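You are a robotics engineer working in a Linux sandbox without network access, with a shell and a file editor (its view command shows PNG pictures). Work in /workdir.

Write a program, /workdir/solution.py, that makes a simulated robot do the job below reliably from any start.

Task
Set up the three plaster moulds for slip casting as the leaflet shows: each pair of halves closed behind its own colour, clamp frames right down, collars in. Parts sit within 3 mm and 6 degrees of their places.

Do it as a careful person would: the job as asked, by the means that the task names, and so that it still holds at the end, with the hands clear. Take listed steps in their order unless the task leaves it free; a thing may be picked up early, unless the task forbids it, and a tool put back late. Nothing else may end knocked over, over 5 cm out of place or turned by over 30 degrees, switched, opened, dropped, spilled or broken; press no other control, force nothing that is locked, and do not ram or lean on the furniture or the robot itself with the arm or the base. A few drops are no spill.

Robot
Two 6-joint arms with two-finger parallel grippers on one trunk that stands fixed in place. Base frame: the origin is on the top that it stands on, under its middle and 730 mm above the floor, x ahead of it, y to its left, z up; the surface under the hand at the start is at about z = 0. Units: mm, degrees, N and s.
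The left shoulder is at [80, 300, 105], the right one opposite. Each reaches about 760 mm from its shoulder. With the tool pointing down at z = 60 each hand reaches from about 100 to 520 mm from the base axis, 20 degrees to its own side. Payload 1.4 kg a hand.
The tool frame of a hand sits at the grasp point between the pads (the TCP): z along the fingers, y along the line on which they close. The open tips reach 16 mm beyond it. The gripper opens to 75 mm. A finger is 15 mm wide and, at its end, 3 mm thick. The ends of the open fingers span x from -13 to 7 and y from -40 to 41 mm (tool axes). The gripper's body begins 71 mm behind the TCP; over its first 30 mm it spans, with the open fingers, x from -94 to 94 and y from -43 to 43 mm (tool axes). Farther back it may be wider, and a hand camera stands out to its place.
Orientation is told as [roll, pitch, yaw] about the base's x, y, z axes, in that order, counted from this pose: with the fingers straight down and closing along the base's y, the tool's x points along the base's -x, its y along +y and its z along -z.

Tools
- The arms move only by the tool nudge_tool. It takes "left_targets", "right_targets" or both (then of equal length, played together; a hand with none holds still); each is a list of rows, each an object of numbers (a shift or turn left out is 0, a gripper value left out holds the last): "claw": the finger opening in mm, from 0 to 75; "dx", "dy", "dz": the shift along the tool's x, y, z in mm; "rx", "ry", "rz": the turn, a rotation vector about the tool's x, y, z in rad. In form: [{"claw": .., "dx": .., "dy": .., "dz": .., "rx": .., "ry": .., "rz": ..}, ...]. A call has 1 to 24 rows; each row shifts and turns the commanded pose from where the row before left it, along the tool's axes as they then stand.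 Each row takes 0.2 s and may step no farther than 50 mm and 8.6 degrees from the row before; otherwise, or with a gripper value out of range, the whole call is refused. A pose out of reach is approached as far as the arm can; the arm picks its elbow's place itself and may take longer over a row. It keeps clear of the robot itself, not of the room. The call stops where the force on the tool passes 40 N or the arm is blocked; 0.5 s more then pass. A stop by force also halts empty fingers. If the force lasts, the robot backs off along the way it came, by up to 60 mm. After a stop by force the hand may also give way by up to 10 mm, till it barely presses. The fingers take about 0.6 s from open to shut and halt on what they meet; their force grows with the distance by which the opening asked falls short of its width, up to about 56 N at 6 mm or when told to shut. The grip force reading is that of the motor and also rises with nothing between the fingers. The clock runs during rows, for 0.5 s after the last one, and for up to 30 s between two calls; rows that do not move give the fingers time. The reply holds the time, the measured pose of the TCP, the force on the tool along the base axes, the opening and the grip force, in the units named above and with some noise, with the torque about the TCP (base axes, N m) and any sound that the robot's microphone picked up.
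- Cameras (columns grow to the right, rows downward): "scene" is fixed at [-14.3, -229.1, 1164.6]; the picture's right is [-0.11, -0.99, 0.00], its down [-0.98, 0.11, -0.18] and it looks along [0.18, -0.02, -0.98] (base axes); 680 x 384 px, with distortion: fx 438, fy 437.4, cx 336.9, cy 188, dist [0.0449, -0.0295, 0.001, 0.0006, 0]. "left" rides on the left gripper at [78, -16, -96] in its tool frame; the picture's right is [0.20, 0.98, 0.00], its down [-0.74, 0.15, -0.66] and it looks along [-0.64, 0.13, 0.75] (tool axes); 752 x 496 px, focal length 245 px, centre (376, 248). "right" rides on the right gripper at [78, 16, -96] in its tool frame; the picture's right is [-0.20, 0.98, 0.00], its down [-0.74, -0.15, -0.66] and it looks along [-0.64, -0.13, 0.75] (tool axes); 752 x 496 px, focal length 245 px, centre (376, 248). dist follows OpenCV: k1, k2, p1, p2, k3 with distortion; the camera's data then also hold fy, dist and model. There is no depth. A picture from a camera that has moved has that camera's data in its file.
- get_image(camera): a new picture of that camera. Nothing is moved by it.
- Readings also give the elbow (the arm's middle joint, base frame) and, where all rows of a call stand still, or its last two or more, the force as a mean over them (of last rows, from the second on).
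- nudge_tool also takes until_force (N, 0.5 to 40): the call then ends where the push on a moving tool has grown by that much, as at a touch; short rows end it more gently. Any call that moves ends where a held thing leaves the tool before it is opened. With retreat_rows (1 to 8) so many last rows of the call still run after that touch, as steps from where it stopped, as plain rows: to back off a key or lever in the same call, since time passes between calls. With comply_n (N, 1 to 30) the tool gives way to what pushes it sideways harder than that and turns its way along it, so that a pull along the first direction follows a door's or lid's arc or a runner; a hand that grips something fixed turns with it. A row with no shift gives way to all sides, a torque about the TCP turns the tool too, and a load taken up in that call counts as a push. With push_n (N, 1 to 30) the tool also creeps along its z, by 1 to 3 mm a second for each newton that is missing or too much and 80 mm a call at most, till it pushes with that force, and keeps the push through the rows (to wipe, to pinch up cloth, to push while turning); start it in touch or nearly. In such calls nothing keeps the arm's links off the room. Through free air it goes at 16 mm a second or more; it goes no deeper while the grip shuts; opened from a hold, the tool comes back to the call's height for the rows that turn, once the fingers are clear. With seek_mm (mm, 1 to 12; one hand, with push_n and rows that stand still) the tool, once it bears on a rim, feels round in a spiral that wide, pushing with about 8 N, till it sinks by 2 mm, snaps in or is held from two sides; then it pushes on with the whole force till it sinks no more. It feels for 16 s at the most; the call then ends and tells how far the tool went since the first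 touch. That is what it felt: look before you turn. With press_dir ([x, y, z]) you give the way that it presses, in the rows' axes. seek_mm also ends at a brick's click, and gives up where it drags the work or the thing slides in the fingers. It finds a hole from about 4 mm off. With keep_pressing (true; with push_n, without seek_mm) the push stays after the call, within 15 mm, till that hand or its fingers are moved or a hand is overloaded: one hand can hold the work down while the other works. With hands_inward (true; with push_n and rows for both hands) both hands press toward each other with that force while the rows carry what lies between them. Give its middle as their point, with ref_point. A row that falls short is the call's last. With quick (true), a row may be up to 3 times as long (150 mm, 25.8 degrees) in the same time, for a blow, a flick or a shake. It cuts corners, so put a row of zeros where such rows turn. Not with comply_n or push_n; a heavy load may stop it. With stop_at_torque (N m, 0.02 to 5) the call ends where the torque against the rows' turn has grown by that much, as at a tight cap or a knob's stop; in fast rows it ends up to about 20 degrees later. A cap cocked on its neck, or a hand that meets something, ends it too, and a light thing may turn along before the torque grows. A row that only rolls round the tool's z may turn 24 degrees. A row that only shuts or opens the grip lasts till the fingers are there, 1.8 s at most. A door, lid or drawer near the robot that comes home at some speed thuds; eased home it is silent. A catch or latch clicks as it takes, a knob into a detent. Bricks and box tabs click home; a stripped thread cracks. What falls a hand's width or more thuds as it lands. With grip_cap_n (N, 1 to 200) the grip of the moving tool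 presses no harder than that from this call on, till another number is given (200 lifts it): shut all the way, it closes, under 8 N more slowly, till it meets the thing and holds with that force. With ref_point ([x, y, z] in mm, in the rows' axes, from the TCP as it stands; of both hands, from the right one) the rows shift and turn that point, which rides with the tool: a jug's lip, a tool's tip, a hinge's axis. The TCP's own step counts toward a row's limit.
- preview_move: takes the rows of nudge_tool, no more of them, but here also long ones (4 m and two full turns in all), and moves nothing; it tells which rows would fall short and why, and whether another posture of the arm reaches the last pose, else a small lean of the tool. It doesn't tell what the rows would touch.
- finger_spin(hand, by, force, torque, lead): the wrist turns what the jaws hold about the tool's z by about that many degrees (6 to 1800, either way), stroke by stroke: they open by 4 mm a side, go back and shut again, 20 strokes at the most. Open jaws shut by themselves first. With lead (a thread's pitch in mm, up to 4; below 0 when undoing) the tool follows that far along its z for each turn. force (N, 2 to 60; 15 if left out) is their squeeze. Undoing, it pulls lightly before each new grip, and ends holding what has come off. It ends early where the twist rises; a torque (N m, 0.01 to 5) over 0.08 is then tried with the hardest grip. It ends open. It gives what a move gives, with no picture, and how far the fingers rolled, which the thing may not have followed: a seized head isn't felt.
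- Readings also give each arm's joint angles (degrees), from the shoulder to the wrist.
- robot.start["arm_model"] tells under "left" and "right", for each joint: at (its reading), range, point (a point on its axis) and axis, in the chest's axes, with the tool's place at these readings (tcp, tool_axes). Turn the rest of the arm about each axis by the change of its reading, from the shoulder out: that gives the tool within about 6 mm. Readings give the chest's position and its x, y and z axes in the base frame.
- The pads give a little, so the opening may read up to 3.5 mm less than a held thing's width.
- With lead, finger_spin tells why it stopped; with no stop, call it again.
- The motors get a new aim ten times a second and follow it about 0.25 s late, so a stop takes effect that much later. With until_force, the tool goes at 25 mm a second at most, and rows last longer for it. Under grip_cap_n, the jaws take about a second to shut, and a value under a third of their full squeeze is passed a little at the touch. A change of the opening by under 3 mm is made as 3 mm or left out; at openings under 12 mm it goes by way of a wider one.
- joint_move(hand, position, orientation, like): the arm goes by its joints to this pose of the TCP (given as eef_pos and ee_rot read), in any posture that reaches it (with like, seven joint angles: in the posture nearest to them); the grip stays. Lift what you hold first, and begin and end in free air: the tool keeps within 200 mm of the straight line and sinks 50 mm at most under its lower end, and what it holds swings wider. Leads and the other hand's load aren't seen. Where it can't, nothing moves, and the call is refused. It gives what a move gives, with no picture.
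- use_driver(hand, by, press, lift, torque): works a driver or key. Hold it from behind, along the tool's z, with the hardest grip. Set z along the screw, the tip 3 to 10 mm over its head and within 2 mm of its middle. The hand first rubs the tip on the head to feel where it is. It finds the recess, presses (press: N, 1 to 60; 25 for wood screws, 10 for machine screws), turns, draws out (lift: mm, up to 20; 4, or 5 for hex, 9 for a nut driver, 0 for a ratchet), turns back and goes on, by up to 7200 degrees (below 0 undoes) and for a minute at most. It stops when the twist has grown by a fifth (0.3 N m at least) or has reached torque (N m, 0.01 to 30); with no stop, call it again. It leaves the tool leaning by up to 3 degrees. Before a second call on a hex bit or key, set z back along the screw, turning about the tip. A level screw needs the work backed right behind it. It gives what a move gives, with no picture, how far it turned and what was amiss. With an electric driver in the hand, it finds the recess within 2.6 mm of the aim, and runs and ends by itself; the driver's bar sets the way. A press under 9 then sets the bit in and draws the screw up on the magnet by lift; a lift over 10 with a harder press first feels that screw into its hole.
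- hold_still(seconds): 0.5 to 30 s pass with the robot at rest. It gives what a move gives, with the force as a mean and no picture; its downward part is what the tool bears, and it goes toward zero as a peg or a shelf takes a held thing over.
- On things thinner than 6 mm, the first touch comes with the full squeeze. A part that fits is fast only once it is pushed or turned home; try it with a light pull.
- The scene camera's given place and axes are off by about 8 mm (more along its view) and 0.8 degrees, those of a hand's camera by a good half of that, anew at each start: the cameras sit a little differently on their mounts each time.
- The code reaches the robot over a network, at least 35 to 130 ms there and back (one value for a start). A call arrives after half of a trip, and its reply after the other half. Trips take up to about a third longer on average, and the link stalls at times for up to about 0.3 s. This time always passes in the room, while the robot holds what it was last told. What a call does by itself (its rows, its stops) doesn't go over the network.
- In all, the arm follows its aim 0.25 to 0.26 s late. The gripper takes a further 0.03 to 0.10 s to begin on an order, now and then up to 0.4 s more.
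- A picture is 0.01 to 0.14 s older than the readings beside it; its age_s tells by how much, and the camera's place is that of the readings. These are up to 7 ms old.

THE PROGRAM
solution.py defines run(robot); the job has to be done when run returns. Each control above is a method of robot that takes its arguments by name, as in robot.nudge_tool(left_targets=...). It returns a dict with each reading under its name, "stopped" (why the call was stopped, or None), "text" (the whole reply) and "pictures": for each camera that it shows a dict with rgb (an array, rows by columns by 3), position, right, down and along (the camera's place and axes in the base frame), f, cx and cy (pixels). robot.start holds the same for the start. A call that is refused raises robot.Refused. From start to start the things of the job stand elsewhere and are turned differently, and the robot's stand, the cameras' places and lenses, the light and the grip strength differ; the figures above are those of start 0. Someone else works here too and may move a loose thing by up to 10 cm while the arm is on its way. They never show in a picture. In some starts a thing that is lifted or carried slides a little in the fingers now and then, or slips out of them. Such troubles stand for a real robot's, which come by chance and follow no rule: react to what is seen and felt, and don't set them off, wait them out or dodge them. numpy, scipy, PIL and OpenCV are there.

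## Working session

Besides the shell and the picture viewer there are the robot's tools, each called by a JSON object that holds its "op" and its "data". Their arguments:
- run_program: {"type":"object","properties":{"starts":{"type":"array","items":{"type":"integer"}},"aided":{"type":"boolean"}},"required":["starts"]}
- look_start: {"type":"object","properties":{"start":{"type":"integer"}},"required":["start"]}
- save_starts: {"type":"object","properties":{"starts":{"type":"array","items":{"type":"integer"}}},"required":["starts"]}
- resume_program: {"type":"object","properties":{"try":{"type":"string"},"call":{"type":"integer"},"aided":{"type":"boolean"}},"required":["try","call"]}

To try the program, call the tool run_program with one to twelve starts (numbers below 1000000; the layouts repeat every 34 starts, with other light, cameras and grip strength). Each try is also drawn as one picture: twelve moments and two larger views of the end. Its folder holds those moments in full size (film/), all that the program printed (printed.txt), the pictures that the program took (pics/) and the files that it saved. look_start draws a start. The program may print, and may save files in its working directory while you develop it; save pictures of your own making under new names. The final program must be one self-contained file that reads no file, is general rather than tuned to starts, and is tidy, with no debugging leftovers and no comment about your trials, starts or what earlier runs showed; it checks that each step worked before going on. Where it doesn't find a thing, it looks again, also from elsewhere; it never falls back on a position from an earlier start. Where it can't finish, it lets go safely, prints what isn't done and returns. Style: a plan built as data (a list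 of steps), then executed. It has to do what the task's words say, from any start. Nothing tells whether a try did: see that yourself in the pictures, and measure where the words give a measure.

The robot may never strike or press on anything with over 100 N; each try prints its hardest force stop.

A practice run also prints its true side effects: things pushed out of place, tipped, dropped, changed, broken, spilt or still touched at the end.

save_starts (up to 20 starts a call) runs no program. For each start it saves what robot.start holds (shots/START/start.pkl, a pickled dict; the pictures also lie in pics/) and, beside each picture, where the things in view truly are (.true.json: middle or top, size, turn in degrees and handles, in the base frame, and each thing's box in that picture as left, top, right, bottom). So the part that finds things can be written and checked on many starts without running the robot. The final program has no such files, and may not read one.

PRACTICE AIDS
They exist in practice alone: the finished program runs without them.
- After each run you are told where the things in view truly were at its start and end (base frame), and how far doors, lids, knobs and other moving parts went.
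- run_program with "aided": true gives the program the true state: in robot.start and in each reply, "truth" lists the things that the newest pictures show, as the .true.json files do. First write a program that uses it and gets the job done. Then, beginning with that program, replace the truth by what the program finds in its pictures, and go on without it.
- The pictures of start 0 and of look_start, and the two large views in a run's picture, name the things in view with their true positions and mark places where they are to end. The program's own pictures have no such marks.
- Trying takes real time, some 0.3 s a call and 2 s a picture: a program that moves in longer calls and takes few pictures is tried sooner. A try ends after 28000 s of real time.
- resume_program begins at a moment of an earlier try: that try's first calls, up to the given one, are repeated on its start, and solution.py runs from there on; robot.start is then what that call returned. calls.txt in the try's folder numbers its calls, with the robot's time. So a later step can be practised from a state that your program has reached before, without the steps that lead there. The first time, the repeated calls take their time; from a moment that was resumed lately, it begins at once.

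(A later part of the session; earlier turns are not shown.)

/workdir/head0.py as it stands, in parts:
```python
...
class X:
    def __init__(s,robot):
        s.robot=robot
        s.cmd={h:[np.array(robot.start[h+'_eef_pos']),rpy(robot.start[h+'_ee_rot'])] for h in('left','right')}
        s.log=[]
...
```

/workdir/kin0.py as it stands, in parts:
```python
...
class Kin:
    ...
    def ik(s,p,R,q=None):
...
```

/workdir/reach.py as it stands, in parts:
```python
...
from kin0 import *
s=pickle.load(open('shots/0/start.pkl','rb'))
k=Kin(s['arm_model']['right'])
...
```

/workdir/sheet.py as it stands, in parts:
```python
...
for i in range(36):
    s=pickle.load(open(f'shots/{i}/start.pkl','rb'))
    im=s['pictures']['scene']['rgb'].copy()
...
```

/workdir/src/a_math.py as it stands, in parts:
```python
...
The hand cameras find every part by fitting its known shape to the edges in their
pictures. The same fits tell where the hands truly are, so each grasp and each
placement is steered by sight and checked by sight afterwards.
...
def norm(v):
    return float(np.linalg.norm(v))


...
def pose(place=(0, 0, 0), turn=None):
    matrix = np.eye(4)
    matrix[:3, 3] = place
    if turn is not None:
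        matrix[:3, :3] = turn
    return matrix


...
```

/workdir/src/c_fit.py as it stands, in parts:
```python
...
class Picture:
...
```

View /workdir/v/a.png

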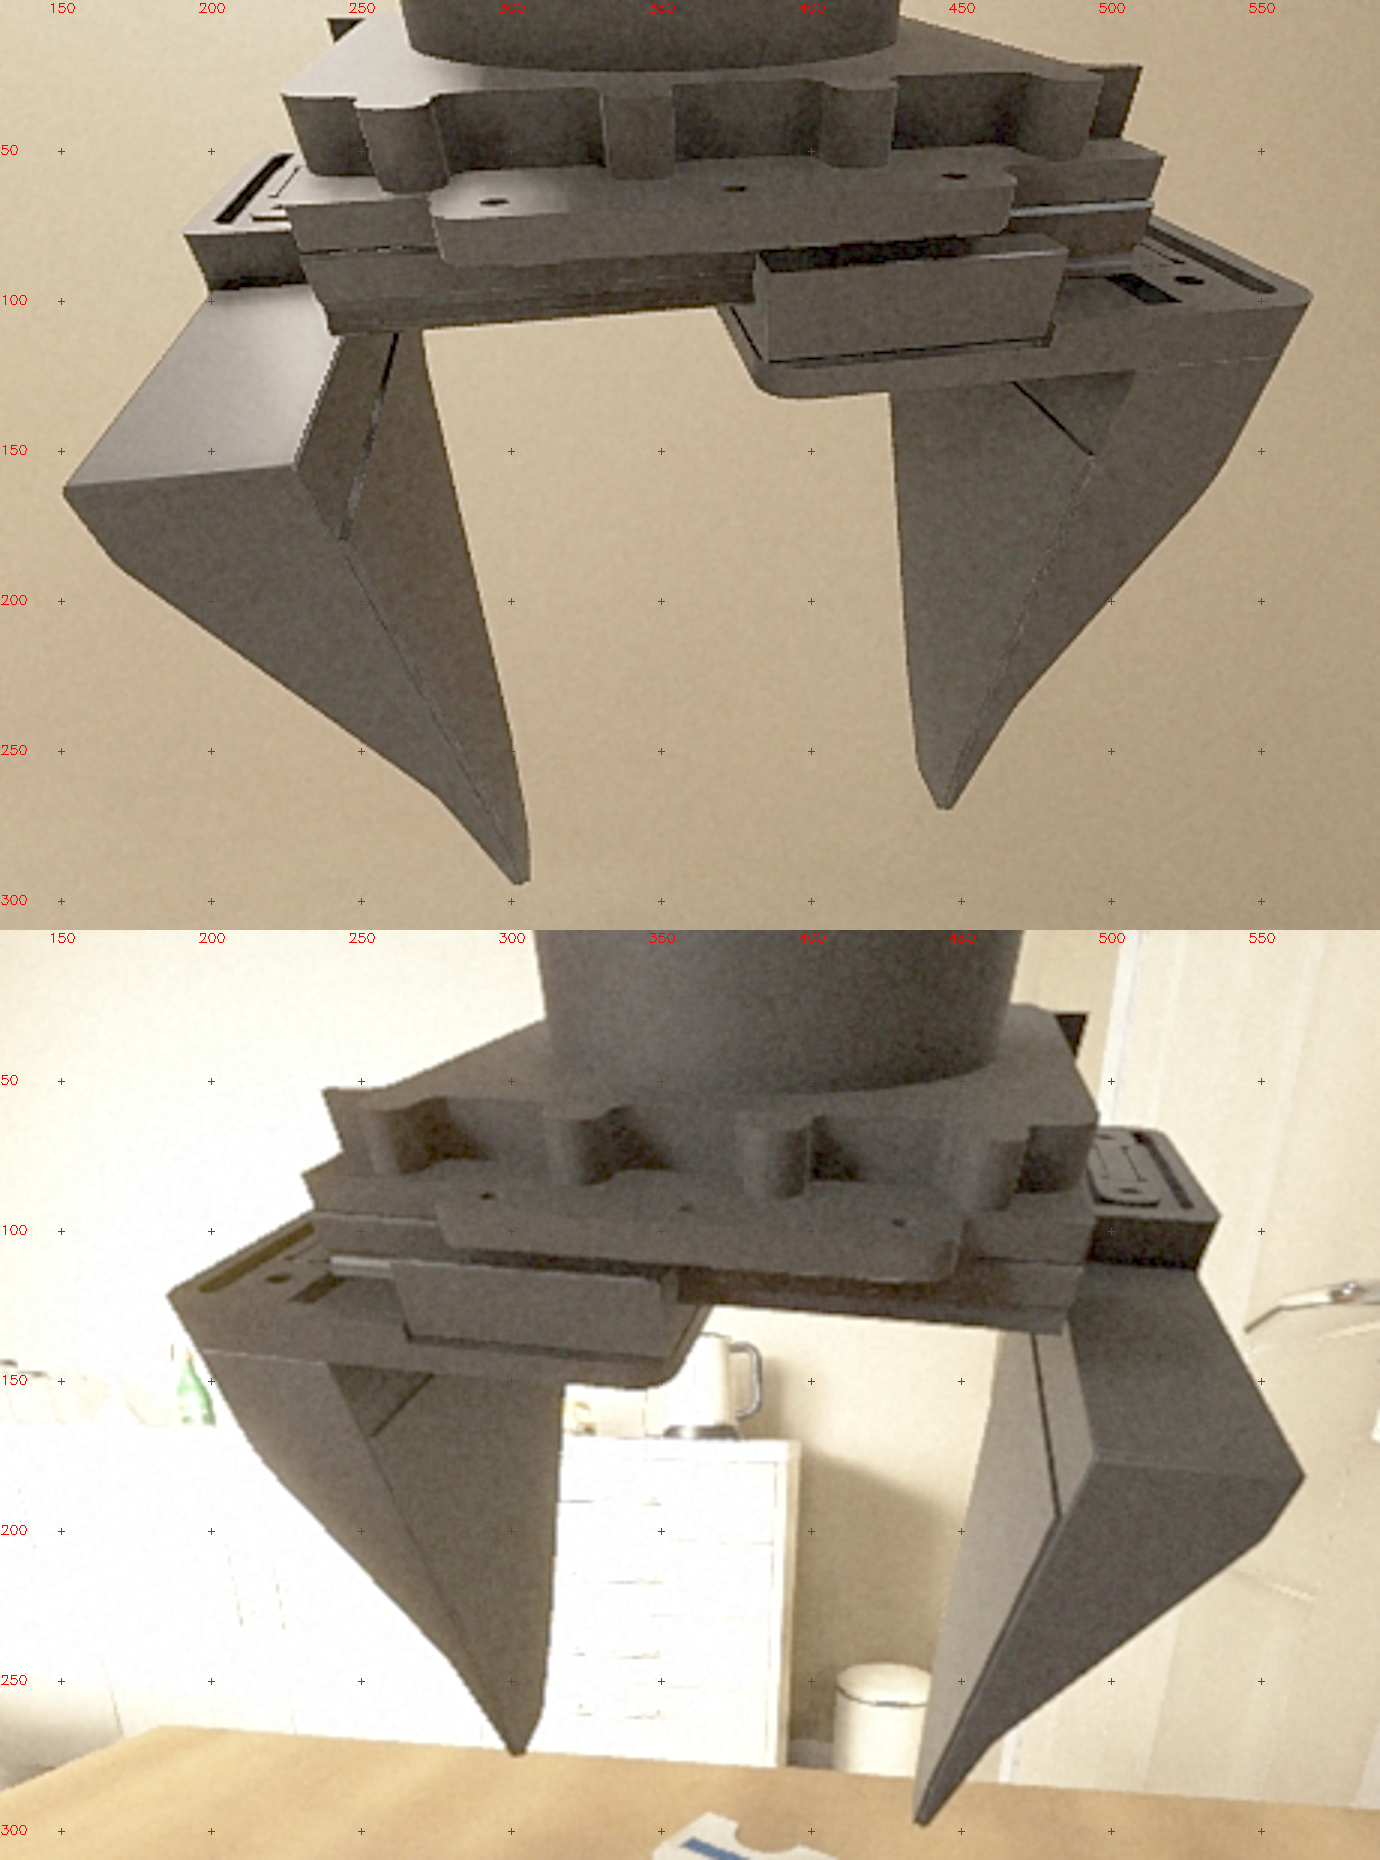

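```bash
cd /workdir && python3 - <<'E'
exec(open('dev.py').read())
s=pickle.load(open('shots/0/start.pkl','rb'))
M={}
for h in HANDS:
    Ms=[]
    for i in range(36):
        s=pickle.load(open(f'shots/{i}/start.pkl','rb'))
        T=pose(s[h+'_eef_pos'],Rotation.from_euler('xyz',s[h+'_ee_rot'],degrees=True).as_matrix()@TOOL_DOWN)
        Ms.append(inv(T)@Picture(s['pictures'][h]).camera)
    M[h]=np.mean(Ms,0);print(np.array2string(M[h],precision=4),np.std(Ms,0)[:3,3])
def bp(h,u,v,y=None,x=None,z=None):
    d=M[h][:3,:3]@np.array([(751-u-375.5)/244.6,(495-v-247.5)/244.6,1]);p=M[h][:3,3]
    k,val=[(1,y),(0,x),(2,z)][[y is not None,x is not None,z is not None].index(True)]
    return p+d*(val-p[k])/d[k]
for u,v in [(303,293),(244,180),(228,156),(243,112),(306,290),(305,275),(271,110)]: print('A',u,v,bp('right',u,v,y=37.5))
for u,v in [(445,269),(494,152),(507,124),(442,268),(435,252),(426,131),(468,128)]: print('B',u,v,bp('right',u,v,y=-37.5))
for u,v in [(437,297),(483,196),(496,175),(484,133),(435,290),(464,133)]: print('LA',u,v,bp('left',u,v,y=-37.5))
for u,v in [(302,273),(254,168),(239,144),(305,273),(311,255),(318,152),(274,149)]: print('LB',u,v,bp('left',u,v,y=37.5))
for u,v in [(303,293),(445,269)]: print(bp('right',u,v,z=16))
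for u,v in [(437,297),(302,273)]: print(bp('left',u,v,z=16))
E
```

```text
[[  0.2028  -0.7386  -0.6429  78.1506]
 [  0.9792   0.1528   0.1333 -16.2277]
 [ -0.0002  -0.6566   0.7543 -95.201 ]
 [  0.       0.       0.       1.    ]] [0.66 0.7  0.36]
[[ -0.2028  -0.7386  -0.6429  78.2199]
 [  0.9792  -0.153   -0.1332  16.1983]
 [  0.      -0.6565   0.7543 -96.0713]
 [  0.       0.       0.       1.    ]] [0.32 0.22 0.2 ]
A 303 293 [13.26 37.5   4.58]
A 244 180 [ 20.22  37.5  -61.29]
A 228 156 [ 22.76  37.5  -68.98]
A 243 112 [ -0.99  37.5  -69.44]
A 306 290 [ 7.19 37.5  11.73]
A 305 275 [-1.02 37.5  10.06]
A 271 110 [-44.24  37.5  -54.86]
B 445 269 [  8.02 -37.5   13.48]
B 494 152 [ 11.19 -37.5  -56.  ]
B 507 124 [ 12.14 -37.5  -65.26]
B 442 268 [  5.19 -37.5   16.34]
B 435 252 [ -6.27 -37.5   15.57]
B 426 131 [-47.11 -37.5  -37.99]
B 468 128 [ -7.87 -37.5  -55.81]
LA 437 297 [ -2.35 -37.5   35.99]
LA 483 196 [  6.88 -37.5  -45.73]
LA 496 175 [ 10.82 -37.5  -56.01]
LA 484 133 [-21.8  -37.5  -53.78]
LA 435 290 [-13.09 -37.5   45.3 ]
LA 464 133 [-72.99 -37.5  -31.59]
LB 302 273 [12.23 37.5  12.18]
LB 254 168 [ 15.36  37.5  -51.8 ]
LB 239 144 [ 17.36  37.5  -60.82]
LB 305 273 [ 9.92 37.5  15.41]
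LB 311 255 [-0.58 37.5  12.35]
LB 318 152 [-34.05  37.5  -31.99]
LB 274 149 [  1.63  37.5  -51.43]
[ 5.89 39.92 16.  ]
[  6.4  -38.73  16.  ]
[  9.91 -34.26  16.  ]
[ 9.89 39.41 16.  ]
```

```bash
cd /workdir && cat > head0.py <<'E'
import numpy as np, json
from scipy.spatial.transform import Rotation as Rot
R0=np.diag([-1.,1,-1])
def rpy(r): return Rot.from_euler('xyz',r,degrees=True).as_matrix()@R0
class X:
    def __init__(s,robot):
        s.robot=robot
        s.cmd={h:[np.array(robot.start[h+'_eef_pos']),rpy(robot.start[h+'_ee_rot'])] for h in('left','right')}
        s.log=[];s.rec('start',None,robot.start)
    def rec(s,kind,h,o,**k):
        s.log.append(dict({a:v for a,v in o.items() if a not in('pictures','text')},kind=kind,hand=h,cmd=None if h is None else list(s.cmd[h]),**k))
    def save(s): json.dump(s.log,open('log.json','w'),default=lambda a:np.asarray(a).tolist())
    def rows(s,h,p,r,claw=None,step=35):
        p=np.array(p,float);R=rpy(r);p0,Rc=s.cmd[h]
        w=Rot.from_matrix(Rc.T@R).as_rotvec()
        n=int(max(np.linalg.norm(p-p0)/step,np.degrees(np.linalg.norm(w))/8))+1
        rows=[]
        for i in range(n):
            d=Rc.T@(p-p0)/n
            row=dict(dx=d[0],dy=d[1],dz=d[2],rx=w[0]/n,ry=w[1]/n,rz=w[2]/n)
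            if claw is not None: row['claw']=claw
            rows.append(row);Rc=Rc@Rot.from_rotvec(w/n).as_matrix()
        s.cmd[h]=[p,R]
        return rows
    def go(s,h,p,r,claw=None,step=35,tag='',**kw):
        rows=s.rows(h,p,r,claw,step)
        for i in range(0,len(rows),24): o=s.robot.nudge_tool(**{h+'_targets':rows[i:i+24]},**kw)
        s.rec('go',h,o,tag=tag,text=o['text'])
        return o
    def pic(s,h):
        o=s.robot.get_image(camera=h)
        s.rec('pic',h,o,campos=o['pictures'][h]['position'])
        return o
E
cat head0.py > solution.py; cat >> solution.py <<'E'
def run(robot):
    x=X(robot);h='right'
    print(robot.preview_move(right_targets=[dict(dx=-300)]))
    print(robot.preview_move(right_targets=[dict(dx=30),dict(dz=-200),dict(dx=400,dz=200)])['text'])
    for h,p0 in (('right',np.array([300.,-100,110])),('left',np.array([250.,120,110]))):
        r=[0,0,20 if h=='right' else -20]
        x.go(h,p0,r,tag='init')
        for k in range(2): x.go(h,p0,r,tag='still')
        for ax in range(3):
            for v in list(range(2,17,2))+list(range(14,-17,-2))+list(range(-14,1,2)):
                x.go(h,p0+np.eye(3)[ax]*v,r,tag='ax%d %d'%(ax,v))
            if h=='left' and ax==0: break
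        for ax in range(3):
            if h=='left': break
            for v in [1,2,3,4,5,4,3,2,1,0,-1,-2,-3,-4,-5,-4,-3,-2,-1,0]:
                x.go(h,p0,np.array(r)+np.eye(3)[ax]*v,tag='rot%d %d'%(ax,v))
        x.go(h,[400,-300 if h=='right' else 300,120],[0,0,0],tag='back')
    x.save()
E
```

```text
(no output)
```

{"op": "run_program", "data": {"starts": [7]}}

```text
start 7: the program ran to its end; ended at 161 s after 198 calls; force stops 0; side effects: none; picture: runs/007_start7/film.png
truly, at the start (base frame, mm): casting bed middle [209.0, -5.0, 18.0], turned 50.0 degrees; mould foot middle [199.0, 211.0, 21.0], turned 11.0 degrees; short mould half middle [355.0, 234.0, 32.0], turned 90.0 degrees; short mould half middle [355.0, -289.0, 32.0], turned -90.0 degrees; clamp frame middle [255.0, -330.0, 17.0], turned -90.0 degrees; pouring collar middle [455.0, 200.0, 22.0], turned -90.0 degrees; tall mould half middle [354.0, -380.0, 44.0], turned -16.0 degrees; tall mould half middle [298.0, 370.0, 44.0], turned -8.0 degrees; clamp frame middle [455.0, -240.0, 17.0], turned -90.0 degrees; pouring collar middle [455.0, 275.0, 22.0], turned -90.0 degrees; mould foot middle [173.0, 380.0, 18.0], turned 47.0 degrees; medium mould half middle [226.0, -422.0, 34.0], turned 0.0 degrees; medium mould half middle [355.0, 293.0, 38.0], turned -90.0 degrees; clamp frame middle [455.0, -335.0, 17.0], turned -90.0 degrees; pouring collar middle [455.0, 350.0, 22.0], turned -90.0 degrees; mould parts board middle [355.0, 0.0, 5.0], turned -90.0 degrees
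truly, at the end (base frame, mm): casting bed middle [209.0, -5.0, 18.0], turned 50.0 degrees; mould foot middle [199.0, 211.0, 21.0], turned 11.0 degrees; short mould half middle [297.0, 223.0, 32.0], turned 93.0 degrees; short mould half middle [355.0, -289.0, 32.0], turned -90.0 degrees; clamp frame middle [255.0, -330.0, 17.0], turned -90.0 degrees; pouring collar middle [455.0, 200.0, 22.0], turned -90.0 degrees; tall mould half middle [354.0, -380.0, 44.0], turned -16.0 degrees; tall mould half middle [298.0, 370.0, 44.0], turned -8.0 degrees; clamp frame middle [455.0, -240.0, 17.0], turned -90.0 degrees; pouring collar middle [455.0, 275.0, 22.0], turned -90.0 degrees; mould foot middle [173.0, 380.0, 18.0], turned 47.0 degrees; medium mould half middle [226.0, -422.0, 34.0], turned 0.0 degrees; medium mould half middle [355.0, 293.0, 38.0], turned -90.0 degrees; clamp frame middle [455.0, -335.0, 17.0], turned -90.0 degrees; pouring collar middle [455.0, 350.0, 22.0], turned -90.0 degrees; rust red t-shirt middle [307.0, -597.0, 44.0], its own corners (two of the hem, then the upper outer ends) [[213.0, -605.0, 3.0], [317.0, -579.0, 2.0], [226.0, -726.0, 12.0], [238.0, -538.0, 1.0]], the middle of its top edge [417.0, -629.0, 5.0], 12% lying open
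{'stopped': None, 'text': 'right hand would fall short: row 1 (row 1: joint 4 at its end (1 is at the shoulder); short by 257.0 mm and 0.0 degrees; no clear posture reaches the last pose from here)', 'right hand would fall short': 'row 1 (row 1: joint 4 at its end (1 is at the shoulder); short by 257.0 mm and 0.0 degrees; no clear posture reaches the last pose from here)', 'pictures': {}}
right hand would fall short: row 2, 3 (row 2: joint 4 at its end (1 is at the shoulder); short by 162.0 mm and 0.0 degrees; no clear posture reaches the last pose from here)
```

```bash
cd /workdir; ls runs/007*; cat runs/007*/printed.txt | cut -c1-900; python3 -c "import matplotlib" 
```

```text
calls.txt
film
film.png
log.json
pics
printed.txt
solution.py
{'stopped': None, 'text': 'right hand would fall short: row 1 (row 1: joint 4 at its end (1 is at the shoulder); short by 257.0 mm and 0.0 degrees; no clear posture reaches the last pose from here)', 'right hand would fall short': 'row 1 (row 1: joint 4 at its end (1 is at the shoulder); short by 257.0 mm and 0.0 degrees; no clear posture reaches the last pose from here)', 'pictures': {}}
right hand would fall short: row 2, 3 (row 2: joint 4 at its end (1 is at the shoulder); short by 162.0 mm and 0.0 degrees; no clear posture reaches the last pose from here)Traceback (most recent call last):
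  File "<string>", line 1, in <module>
    import matplotlib
ModuleNotFoundError: No module named 'matplotlib'
```

```bash
cd /workdir && cat > t_fric.py <<'E'
import json,pickle,numpy as np
from kin0 import *
np.set_printoptions(precision=2,suppress=True,linewidth=170,floatmode='fixed')
L=json.load(open('runs/007_start7/log.json'))
K={h:Kin(L[0]['arm_model'][h]) for h in('left','right')}
n=0
for e in L[1:]:
    h=e['hand'];k=K[h];p,R=map(np.array,e['cmd'])
    qc,err=k.ik(p,R);q=np.array(e[h+'_joint angles'])[[0,1,3,4,5,6]]
    n+=1
    if h=='right' and (n<70 or (n>100 and n<122)): print(e['tag'].ljust(8),np.array(e[h+'_eef_pos'])-p,np.degrees(qc)-q,np.array(e[h+'_contact_force']))
E
python3 t_fric.py
```

```text
init     [-3.00 -2.50 -0.80] [ 0.30 -0.10 -0.24 -0.66  0.80  1.30] [ 1.30  0.80 -0.50]
still    [-3.20 -2.00 -0.80] [ 0.20 -0.10 -0.14 -0.66  0.70  0.80] [-0.10  0.80 -0.10]
still    [-3.20 -2.00 -0.80] [ 0.20 -0.10 -0.14 -0.66  0.70  0.80] [0.40 0.60 0.80]
ax0 2    [-5.00 -2.40 -0.80] [ 0.11  0.16 -0.71 -0.54  0.70  0.61] [-2.10 -0.90 -0.30]
ax0 4    [-6.00 -2.40 -0.60] [ 0.01  0.52 -1.00 -0.42  0.70  0.41] [-2.80 -1.60 -0.90]
ax0 6    [-6.60 -1.50  0.90] [-0.18  0.88 -1.09 -0.30  0.70  0.22] [-2.80 -0.90 -1.40]
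ax0 8    [-5.80  0.40  1.90] [-0.27  0.95 -0.88 -0.17  0.70  0.13] [-2.80 -2.00 -1.60]
ax0 10   [-6.40  0.10  1.70] [-0.26  1.12 -1.18 -0.04  0.70 -0.06] [-3.00 -1.10 -0.60]
ax0 12   [-6.00  0.90  1.60] [-0.34  1.09 -1.09  0.09  0.70 -0.24] [-3.20 -1.90 -0.90]
ax0 14   [-4.90  1.40  2.20] [-0.33  1.06 -0.89  0.23  0.70 -0.33] [-2.90 -1.40 -2.10]
ax0 16   [-4.60  2.20  2.20] [-0.41  0.94 -0.71  0.17  0.70 -0.41] [-3.00 -1.60 -1.20]
ax0 14   [-2.70  2.30  2.40] [-0.23  0.56 -0.19  0.03  0.70 -0.23] [-2.90 -1.50 -1.20]
ax0 12   [-0.80  2.60  2.50] [-0.04  0.19  0.31 -0.11  0.70 -0.04] [-1.00  0.00  0.60]
ax0 10   [1.20 2.90 2.70] [ 0.04 -0.18  0.82 -0.24  0.70  0.14] [0.70 0.50 0.60]
ax0 8    [2.00 3.10 2.10] [ 0.13 -0.55  1.22 -0.37  0.70  0.23] [0.80 1.70 1.90]
ax0 6    [ 1.60  1.90 -0.40] [ 0.22 -0.82  0.91 -0.50  0.70  0.42] [1.50 2.10 0.80]
ax0 4    [ 1.90  1.00 -1.80] [ 0.31 -1.18  1.10 -0.62  0.70  0.61] [2.90 2.00 1.00]
ax0 2    [ 1.80 -0.20 -3.80] [ 0.51 -1.54  0.99 -0.74  0.70  0.71] [2.90 1.40 0.50]
ax0 0    [ 2.10 -0.70 -3.70] [ 0.60 -1.50  0.96 -0.66  0.70  0.70] [3.90 1.10 0.80]
ax0 -2   [ 1.70 -0.40 -3.60] [ 0.50 -1.46  0.94 -0.68  0.70  0.70] [2.60 1.80 0.50]
ax0 -4   [ 1.00 -1.10 -3.50] [ 0.50 -1.32  0.71 -0.69  0.70  0.70] [4.00 1.90 1.10]
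ax0 -6   [ 1.30 -1.20 -3.30] [ 0.60 -1.28  0.67 -0.60  0.70  0.80] [3.20 0.90 0.90]
ax0 -8   [ 1.60 -1.50 -3.70] [ 0.60 -1.33  0.64 -0.61  0.70  0.80] [2.70 1.40 1.40]
ax0 -10  [ 1.90  0.00 -3.60] [ 0.51 -1.58  0.99 -0.61  0.70  0.71] [3.30 2.10 1.00]
ax0 -12  [ 1.70 -0.70 -2.90] [ 0.62 -1.33  0.84 -0.71  0.70  0.82] [2.40 1.50 0.40]
ax0 -14  [ 2.60  0.20 -2.70] [ 0.52 -1.58  1.29 -0.81  0.70  0.72] [3.50 1.50 1.30]
ax0 -16  [ 1.50  0.00 -2.90] [ 0.43 -1.43  0.94 -0.71  0.70  0.63] [2.40 1.60 0.80]
ax0 -14  [-0.30 -0.10 -3.00] [ 0.32 -1.08  0.49 -0.61  0.70  0.42] [ 2.30  0.40 -0.10]
ax0 -12  [-2.10 -0.30 -3.10] [ 0.12 -0.73  0.04 -0.51  0.70  0.22] [ 0.50 -0.20 -0.60]
ax0 -10  [-3.80 -0.60 -3.20] [ 0.01 -0.38 -0.41 -0.41  0.70  0.11] [-0.90 -0.70 -1.80]
ax0 -8   [-4.30 -0.70 -2.10] [ 0.00 -0.03 -0.56 -0.31  0.70 -0.10] [-2.30 -0.10 -1.40]
ax0 -6   [-5.70 -0.20 -1.50] [-0.20  0.22 -0.93 -0.20  0.60 -0.30] [-2.50 -1.40 -0.90]
ax0 -4   [-5.90  0.60 -0.20] [-0.40  0.58 -0.89 -0.09  0.60 -0.50] [-2.60 -1.10 -0.50]
ax0 -2   [-5.50  1.70  1.50] [-0.50  0.94 -0.86  0.02  0.60 -0.50] [-3.00 -0.80 -1.20]
ax0 0    [-4.50  2.30  1.90] [-0.40  0.90 -0.74  0.14  0.60 -0.40] [-3.30 -0.40 -1.10]
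ax1 2    [-4.40  0.50  1.60] [-0.24  1.07 -1.00  0.23  0.60 -0.14] [-2.20 -1.70 -0.80]
ax1 4    [-3.90 -0.90  1.10] [ 0.01  1.05 -1.17  0.32  0.60  0.01] [-3.10 -1.90 -2.00]
ax1 6    [-2.40 -0.10  1.50] [ 0.07  0.83 -0.75  0.32  0.60  0.27] [-3.00 -2.60 -2.00]
ax1 8    [-1.60 -1.40  1.80] [ 0.32  0.91 -0.83  0.31  0.60  0.52] [-2.20 -2.50 -1.70]
ax1 10   [-1.20 -2.20  1.10] [ 0.47  0.80 -0.81  0.31  0.60  0.67] [-2.50 -2.40 -0.80]
ax1 12   [-0.90 -1.80  1.60] [ 0.41  0.89 -0.70  0.31  0.60  0.61] [-2.20 -2.90 -1.80]
ax1 14   [-0.90 -1.80  1.10] [ 0.46  0.77 -0.79  0.32  0.60  0.56] [-2.80 -2.80 -0.90]
ax1 16   [-1.50 -2.50  1.80] [ 0.50  1.07 -0.99  0.32  0.60  0.60] [-2.60 -3.00 -2.50]
ax1 14   [-1.10 -0.40  1.40] [ 0.26  0.57 -0.49  0.22  0.60  0.36] [-1.50 -1.70 -0.90]
ax1 12   [-0.90  1.30  1.50] [ 0.01  0.29 -0.10  0.11  0.60  0.11] [-1.70 -1.20 -1.00]
ax1 10   [-0.40  2.80  1.50] [-0.03 -0.00  0.29  0.01  0.60 -0.13] [-0.10 -0.30  0.30]
ax1 8    [0.00 4.40 1.50] [-0.18 -0.19  0.67 -0.09  0.60 -0.28] [ 0.10  1.00 -0.20]
ax1 6    [-0.40  5.90  1.00] [-0.43 -0.47  0.95 -0.18  0.60 -0.53] [0.60 1.00 0.60]
ax1 4    [-0.80  5.50 -0.40] [-0.49 -0.75  0.93 -0.28  0.60 -0.59] [2.40 1.40 1.30]
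ax1 2    [-1.00  5.70 -1.10] [-0.54 -1.03  1.00 -0.37  0.60 -0.54] [1.70 1.60 1.10]
ax1 0    [-0.20  5.00 -2.00] [-0.40 -1.20  1.06 -0.46  0.60 -0.40] [1.70 2.10 0.40]
ax1 -2   [-0.60  4.30 -3.70] [-0.25 -1.48  0.93 -0.55  0.60 -0.35] [2.30 2.20 0.70]
ax1 -4   [-1.00  4.20 -3.50] [-0.31 -1.45  0.89 -0.64  0.60 -0.41] [2.50 1.80 1.30]
ax1 -6   [-1.50  4.90 -3.20] [-0.48 -1.52  1.04 -0.72  0.60 -0.48] [2.40 3.80 0.70]
ax1 -8   [-1.60  4.50 -3.10] [-0.44 -1.49  1.09 -0.80  0.60 -0.54] [3.00 2.10 1.00]
ax1 -10  [-2.00  3.90 -2.80] [-0.40 -1.35  0.94 -0.78  0.60 -0.50] [2.00 2.40 0.30]
ax1 -12  [-1.90  4.20 -3.60] [-0.47 -1.42  0.78 -0.66  0.60 -0.47] [2.10 2.20 0.50]
ax1 -14  [-1.00  4.10 -3.30] [-0.34 -1.48  1.02 -0.74  0.60 -0.34] [2.50 1.50 1.00]
ax1 -16  [-0.60  4.50 -2.90] [-0.41 -1.54  1.15 -0.81  0.60 -0.41] [3.20 2.20 1.20]
ax1 -14  [-0.60  2.70 -3.00] [-0.14 -1.38  0.82 -0.64  0.60 -0.14] [3.50 2.50 0.40]
ax1 -12  [-0.70  0.80 -3.10] [ 0.13 -1.12  0.48 -0.56  0.60  0.13] [2.50 1.60 0.60]
ax1 -10  [-1.30 -0.70 -2.80] [ 0.20 -0.85  0.14 -0.48  0.60  0.40] [0.50 0.40 0.80]
ax1 -8   [-1.60 -2.00 -3.00] [ 0.36 -0.59 -0.11 -0.50  0.60  0.66] [ 0.80 -0.40  0.00]
ax1 -6   [-1.80 -3.50 -3.00] [ 0.52 -0.32 -0.46 -0.42  0.60  0.72] [ 0.30 -1.00 -0.20]
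ax1 -4   [-3.10 -4.10 -3.00] [ 0.49 -0.05 -0.81 -0.34  0.60  0.69] [-0.10 -1.60 -2.00]
ax1 -2   [-1.80 -3.80 -1.30] [ 0.55  0.22 -0.67 -0.25  0.60  0.75] [-1.10 -2.40 -1.40]
ax1 0    [-2.80 -4.10 -0.80] [ 0.50  0.40 -0.94 -0.16  0.60  0.70] [-1.90 -1.40 -1.70]
ax2 2    [-1.10 -2.10 -0.60] [ 0.40  0.39 -0.78  0.29  0.60  0.50] [-1.80 -1.50 -1.30]
ax2 4    [-0.90 -2.10 -0.80] [ 0.40  0.38 -0.83  0.34  0.60  0.60] [-2.50 -2.00 -1.10]
rot0 2   [-0.30 -1.10 -0.90] [-0.30 -0.15  0.01 -0.23 -0.92 -0.29] [-0.40 -1.20 -0.50]
rot0 3   [-0.50  0.40 -0.60] [-0.55 -0.41  0.38 -0.50 -0.98 -0.73] [-0.40  1.00  0.50]
rot0 4   [ 0.10 -0.20 -0.20] [-0.40 -0.66  0.75 -0.76 -1.05 -0.77] [0.00 0.80 0.50]
rot0 5   [ 0.80  0.70 -2.30] [-0.36 -0.80  0.61 -0.42 -0.93 -0.81] [2.00 2.00 0.80]
rot0 4   [ 0.70  1.20 -2.10] [-0.00 -0.66  0.25  0.04  0.15 -0.27] [1.80 1.40 0.80]
rot0 3   [ 0.20  1.30 -2.10] [ 0.25 -0.41 -0.12  0.30  0.72  0.07] [ 1.40 -0.30 -0.10]
rot0 2   [-0.40 -0.90 -2.20] [ 0.50 -0.15 -0.39  0.17  0.78  0.51] [-0.90 -1.40 -1.00]
rot0 1   [-0.40 -1.20 -2.30] [ 0.55  0.12 -0.76  0.45  0.84  0.76] [-0.80 -0.90 -1.10]
rot0 0   [-1.60 -1.30 -1.70] [ 0.40  0.30 -0.84  0.34  0.80  0.70] [-1.30 -2.10 -0.70]
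rot0 -1  [-1.50 -1.40 -0.40] [ 0.45  0.58 -0.91  0.43  0.85  0.35] [-2.20 -1.70 -1.40]
rot0 -2  [-1.50 -1.30 -0.60] [ 0.40  0.88 -1.19  0.74  0.90  0.51] [-1.60 -2.40 -0.40]
rot0 -3  [-1.40 -1.00  2.00] [ 0.34  0.99 -0.78  0.45  0.84  0.66] [-2.80 -2.80 -1.10]
rot0 -4  [-1.80 -1.00  1.70] [ 0.28  0.91 -0.86  0.36  0.88  0.62] [-3.00 -2.70 -1.20]
rot0 -5  [-0.80 -1.90  1.70] [ 0.51  0.94 -0.85  0.39  0.81  0.48] [-1.80 -2.80 -1.60]
rot0 -4  [-0.40 -1.70  1.70] [ 0.08  0.61 -0.46  0.06 -0.12 -0.08] [-0.70 -1.20 -0.60]
rot0 -3  [-0.20 -2.00  1.70] [-0.06  0.39 -0.08 -0.35 -0.76 -0.44] [-1.40 -1.00 -0.20]
rot0 -2  [-0.50 -0.20  1.60] [-0.40  0.08  0.31 -0.46 -0.90 -0.59] [0.80 0.10 0.20]
rot0 -1  [-0.70  0.30  1.70] [-0.55 -0.22  0.59 -0.77 -0.95 -0.75] [0.50 0.80 0.90]
rot0 0   [ 0.10  0.50 -0.60] [-0.40 -0.40  0.46 -0.36 -0.80 -0.70] [0.50 1.50 0.60]
rot1 1   [-2.10 -0.10 -0.30] [-0.54  0.41 -0.57  0.22 -0.70 -0.54] [-2.80 -2.30 -2.80]
rot1 2   [-1.20  0.50  0.90] [-0.57  0.82 -0.70  0.59 -0.79 -0.58] [-3.20 -2.00 -1.90]
```

```bash
cd /workdir
cat head0.py > solution.py; cat >> solution.py <<'E'
def run(robot):
    x=X(robot)
    rng=np.random.default_rng(1)
    for h,s in(('right',-1),('left',1)):
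        x.go(h,[380,s*280,190],[0,-35,0])
        for c in(75,56,38,19,0): x.go(h,[380,s*280,190],[0,-35,0],claw=c);x.pic(h)
        P=[(360,300,140,0,0,0),(360,300,140,0,0,50),(360,300,140,0,0,100),(330,360,130,0,0,-50),(330,360,130,0,0,-100),(280,380,130,0,0,-60),(260,250,130,0,0,-30),
           (420,280,130,0,-20,0),(450,220,140,0,-25,30),(350,200,125,0,10,60),(330,120,120,0,0,80),(300,40,90,0,0,60),(230,30,80,0,0,90),(220,60,100,0,-20,60),(250,130,130,20,0,40),(300,250,130,-20,0,0),(380,280,200,0,-30,0),(400,300,130,0,0,0)]
        for a,b,c,r,p,y in P:
            x.go(h,[a,s*b,c],[-s*r,p,-s*y],claw=75);x.pic(h)
    x.save()
E
```

```text
(no output)
```

{"op": "run_program", "data": {"starts": [9,11,23,6]}}

```text
start 9: the program ran to its end; ended at 81 s after 94 calls; force stops 0; side effects: none; picture: runs/008_start9/film.png
truly, at the start (base frame, mm): casting bed middle [282.0, 10.0, 18.0], turned -5.0 degrees; mould foot middle [166.0, 201.0, 16.0], turned 92.0 degrees; short mould half middle [355.0, 284.0, 32.0], turned 90.0 degrees; short mould half middle [355.0, -259.0, 32.0], turned -2.0 degrees; clamp frame middle [255.0, -280.0, 17.0], turned -90.0 degrees; pouring collar middle [471.0, 262.0, 22.0], turned 147.0 degrees; mould foot middle [176.0, -174.0, 18.0], turned 140.0 degrees; tall mould half middle [154.0, -385.0, 35.0], turned -161.0 degrees; tall mould half middle [372.0, 432.0, 44.0], turned 6.0 degrees; clamp frame middle [455.0, -190.0, 17.0], turned -90.0 degrees; pouring collar middle [450.0, 388.0, 22.0], turned 96.0 degrees; mould foot middle [197.0, 392.0, 21.0], turned -1.0 degrees; medium mould half middle [396.0, -370.0, 34.0], turned 49.0 degrees; medium mould half middle [355.0, 343.0, 38.0], turned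 -90.0 degrees; clamp frame middle [455.0, -285.0, 17.0], turned -90.0 degrees; pouring collar middle [458.0, 461.0, 13.0], turned -166.0 degrees
truly, at the end (base frame, mm): casting bed middle [282.0, 10.0, 18.0], turned -5.0 degrees; mould foot middle [166.0, 201.0, 16.0], turned 92.0 degrees; short mould half middle [355.0, 284.0, 32.0], turned 90.0 degrees; short mould half middle [355.0, -259.0, 32.0], turned -2.0 degrees; clamp frame middle [255.0, -280.0, 17.0], turned -90.0 degrees; pouring collar middle [471.0, 262.0, 22.0], turned 147.0 degrees; mould foot middle [176.0, -174.0, 18.0], turned 140.0 degrees; tall mould half middle [154.0, -385.0, 35.0], turned -161.0 degrees; tall mould half middle [372.0, 432.0, 44.0], turned 6.0 degrees; clamp frame middle [455.0, -190.0, 17.0], turned -90.0 degrees; pouring collar middle [450.0, 388.0, 22.0], turned 96.0 degrees; mould foot middle [197.0, 392.0, 21.0], turned -1.0 degrees; medium mould half middle [396.0, -370.0, 34.0], turned 49.0 degrees; medium mould half middle [355.0, 343.0, 38.0], turned -90.0 degrees; clamp frame middle [455.0, -285.0, 17.0], turned -90.0 degrees; pouring collar middle [458.0, 461.0, 13.0], turned -166.0 degrees

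start 11: the program ran to its end; ended at 80 s after 94 calls; force stops 0; side effects: none; picture: runs/008_start11/film.png
truly, at the start (base frame, mm): casting bed middle [286.0, -53.0, 18.0], turned 87.0 degrees; mould foot middle [163.0, 75.0, 17.0], turned 170.0 degrees; short mould half middle [82.0, 126.0, 23.0], turned 23.0 degrees; short mould half middle [366.0, -299.0, 32.0], turned 15.0 degrees; clamp frame middle [253.0, -326.0, 17.0], turned -90.0 degrees; pouring collar middle [451.0, 205.0, 22.0], turned -90.0 degrees; mould foot middle [169.0, -252.0, 17.0], turned 157.0 degrees; tall mould half middle [219.0, -453.0, 15.0], turned 78.0 degrees; tall mould half middle [350.0, 356.0, 44.0], turned -90.0 degrees; clamp frame middle [453.0, -235.0, 17.0], turned -90.0 degrees; pouring collar middle [450.0, 280.0, 22.0], turned -90.0 degrees; mould foot middle [177.0, 356.0, 19.0], turned 101.0 degrees; medium mould half middle [322.0, -435.0, 15.0], turned 95.0 degrees; medium mould half middle [350.0, 298.0, 38.0], turned -90.0 degrees; clamp frame middle [453.0, -330.0, 17.0], turned -90.0 degrees; pouring collar middle [442.0, 370.0, 22.0], turned 33.0 degrees
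truly, at the end (base frame, mm): casting bed middle [286.0, -53.0, 18.0], turned 87.0 degrees; mould foot middle [163.0, 75.0, 17.0], turned 170.0 degrees; short mould half middle [82.0, 126.0, 23.0], turned 23.0 degrees; short mould half middle [366.0, -299.0, 32.0], turned 15.0 degrees; clamp frame middle [253.0, -326.0, 17.0], turned -90.0 degrees; pouring collar middle [451.0, 205.0, 22.0], turned -90.0 degrees; mould foot middle [169.0, -252.0, 17.0], turned 157.0 degrees; tall mould half middle [219.0, -453.0, 15.0], turned 78.0 degrees; tall mould half middle [350.0, 356.0, 44.0], turned -90.0 degrees; clamp frame middle [453.0, -235.0, 17.0], turned -90.0 degrees; pouring collar middle [450.0, 280.0, 22.0], turned -90.0 degrees; mould foot middle [177.0, 356.0, 19.0], turned 101.0 degrees; medium mould half middle [322.0, -435.0, 15.0], turned 95.0 degrees; medium mould half middle [350.0, 298.0, 38.0], turned -90.0 degrees; clamp frame middle [453.0, -330.0, 17.0], turned -90.0 degrees; pouring collar middle [442.0, 370.0, 22.0], turned 33.0 degrees

start 23: the program ran to its end; ended at 79 s after 94 calls; force stops 0; side effects: none; picture: runs/008_start23/film.png
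truly, at the start (base frame, mm): casting bed middle [163.0, 29.0, 16.0], turned 81.0 degrees; mould foot middle [255.0, 235.0, 21.0], turned -90.0 degrees; short mould half middle [294.0, 77.0, 32.0], turned -75.0 degrees; short mould half middle [380.0, -243.0, 32.0], turned 4.0 degrees; clamp frame middle [255.0, -330.0, 17.0], turned -90.0 degrees; pouring collar middle [455.0, 200.0, 22.0], turned -90.0 degrees; mould foot middle [267.0, -212.0, 21.0], turned 47.0 degrees; tall mould half middle [254.0, -436.0, 35.0], turned -123.0 degrees; tall mould half middle [319.0, 451.0, 14.0], turned -98.0 degrees; clamp frame middle [455.0, -240.0, 17.0], turned -90.0 degrees; pouring collar middle [455.0, 275.0, 22.0], turned -90.0 degrees; mould foot middle [191.0, 376.0, 21.0], turned -153.0 degrees; medium mould half middle [411.0, -446.0, 14.0], turned 76.0 degrees; medium mould half middle [513.0, 312.0, 38.0], turned 11.0 degrees; clamp frame middle [455.0, -335.0, 17.0], turned -90.0 degrees; pouring collar middle [437.0, 360.0, 22.0], turned -179.0 degrees
truly, at the end (base frame, mm): casting bed middle [163.0, 29.0, 16.0], turned 81.0 degrees; mould foot middle [255.0, 235.0, 21.0], turned -90.0 degrees; short mould half middle [294.0, 77.0, 32.0], turned -75.0 degrees; short mould half middle [380.0, -243.0, 32.0], turned 4.0 degrees; clamp frame middle [255.0, -330.0, 17.0], turned -90.0 degrees; pouring collar middle [455.0, 200.0, 22.0], turned -90.0 degrees; mould foot middle [267.0, -212.0, 21.0], turned 47.0 degrees; tall mould half middle [254.0, -436.0, 35.0], turned -123.0 degrees; tall mould half middle [319.0, 451.0, 14.0], turned -98.0 degrees; clamp frame middle [455.0, -240.0, 17.0], turned -90.0 degrees; pouring collar middle [455.0, 275.0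, 22.0], turned -90.0 degrees; mould foot middle [191.0, 376.0, 21.0], turned -153.0 degrees; medium mould half middle [411.0, -446.0, 14.0], turned 76.0 degrees; medium mould half middle [513.0, 312.0, 38.0], turned 11.0 degrees; clamp frame middle [455.0, -335.0, 17.0], turned -90.0 degrees; pouring collar middle [437.0, 360.0, 22.0], turned -179.0 degrees

start 6: the program ran to its end; ended at 83 s after 94 calls; force stops 0; side effects: none; picture: runs/008_start6/film.png
truly, at the start (base frame, mm): casting bed middle [276.0, -39.0, 18.0], turned -24.0 degrees; mould foot middle [54.0, 145.0, 12.0], turned -6.0 degrees; short mould half middle [355.0, 234.0, 32.0], turned 90.0 degrees; short mould half middle [210.0, -427.0, 15.0], turned 84.0 degrees; clamp frame middle [255.0, -330.0, 17.0], turned -90.0 degrees; pouring collar middle [468.0, 119.0, 22.0], turned -32.0 degrees; mould foot middle [219.0, -220.0, 21.0], turned -16.0 degrees; tall mould half middle [363.0, -449.0, 35.0], turned 57.0 degrees; tall mould half middle [355.0, 351.0, 44.0], turned -90.0 degrees; clamp frame middle [455.0, -240.0, 17.0], turned -90.0 degrees; pouring collar middle [455.0, 275.0, 22.0], turned -90.0 degrees; mould foot middle [253.0, 408.0, 19.0], turned 97.0 degrees; medium mould half middle [363.0, -297.0, 38.0], turned 77.0 degrees; medium mould half middle [355.0, 293.0, 38.0], turned -90.0 degrees; clamp frame middle [455.0, -335.0, 17.0], turned -90.0 degrees; pouring collar middle [466.0, 343.0, 22.0], turned 28.0 degrees
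truly, at the end (base frame, mm): casting bed middle [276.0, -39.0, 18.0], turned -24.0 degrees; mould foot middle [54.0, 145.0, 12.0], turned -6.0 degrees; short mould half middle [355.0, 234.0, 32.0], turned 90.0 degrees; short mould half middle [210.0, -427.0, 15.0], turned 84.0 degrees; clamp frame middle [255.0, -330.0, 17.0], turned -90.0 degrees; pouring collar middle [468.0, 119.0, 22.0], turned -32.0 degrees; mould foot middle [219.0, -220.0, 21.0], turned -16.0 degrees; tall mould half middle [363.0, -449.0, 35.0], turned 57.0 degrees; tall mould half middle [355.0, 351.0, 44.0], turned -90.0 degrees; clamp frame middle [455.0, -240.0, 17.0], turned -90.0 degrees; pouring collar middle [455.0, 275.0, 22.0], turned -90.0 degrees; mould foot middle [253.0, 408.0, 19.0], turned 97.0 degrees; medium mould half middle [363.0, -297.0, 38.0], turned 77.0 degrees; medium mould half middle [355.0, 293.0, 38.0], turned -90.0 degrees; clamp frame middle [455.0, -335.0, 17.0], turned -90.0 degrees; pouring collar middle [466.0, 343.0, 22.0], turned 28.0 degrees
```

```bash
cd /workdir; ls runs
```

```text
002_start1
004_start0
005_start0
006_start32
007_start7
008_start11
008_start23
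008_start6
008_start9
```

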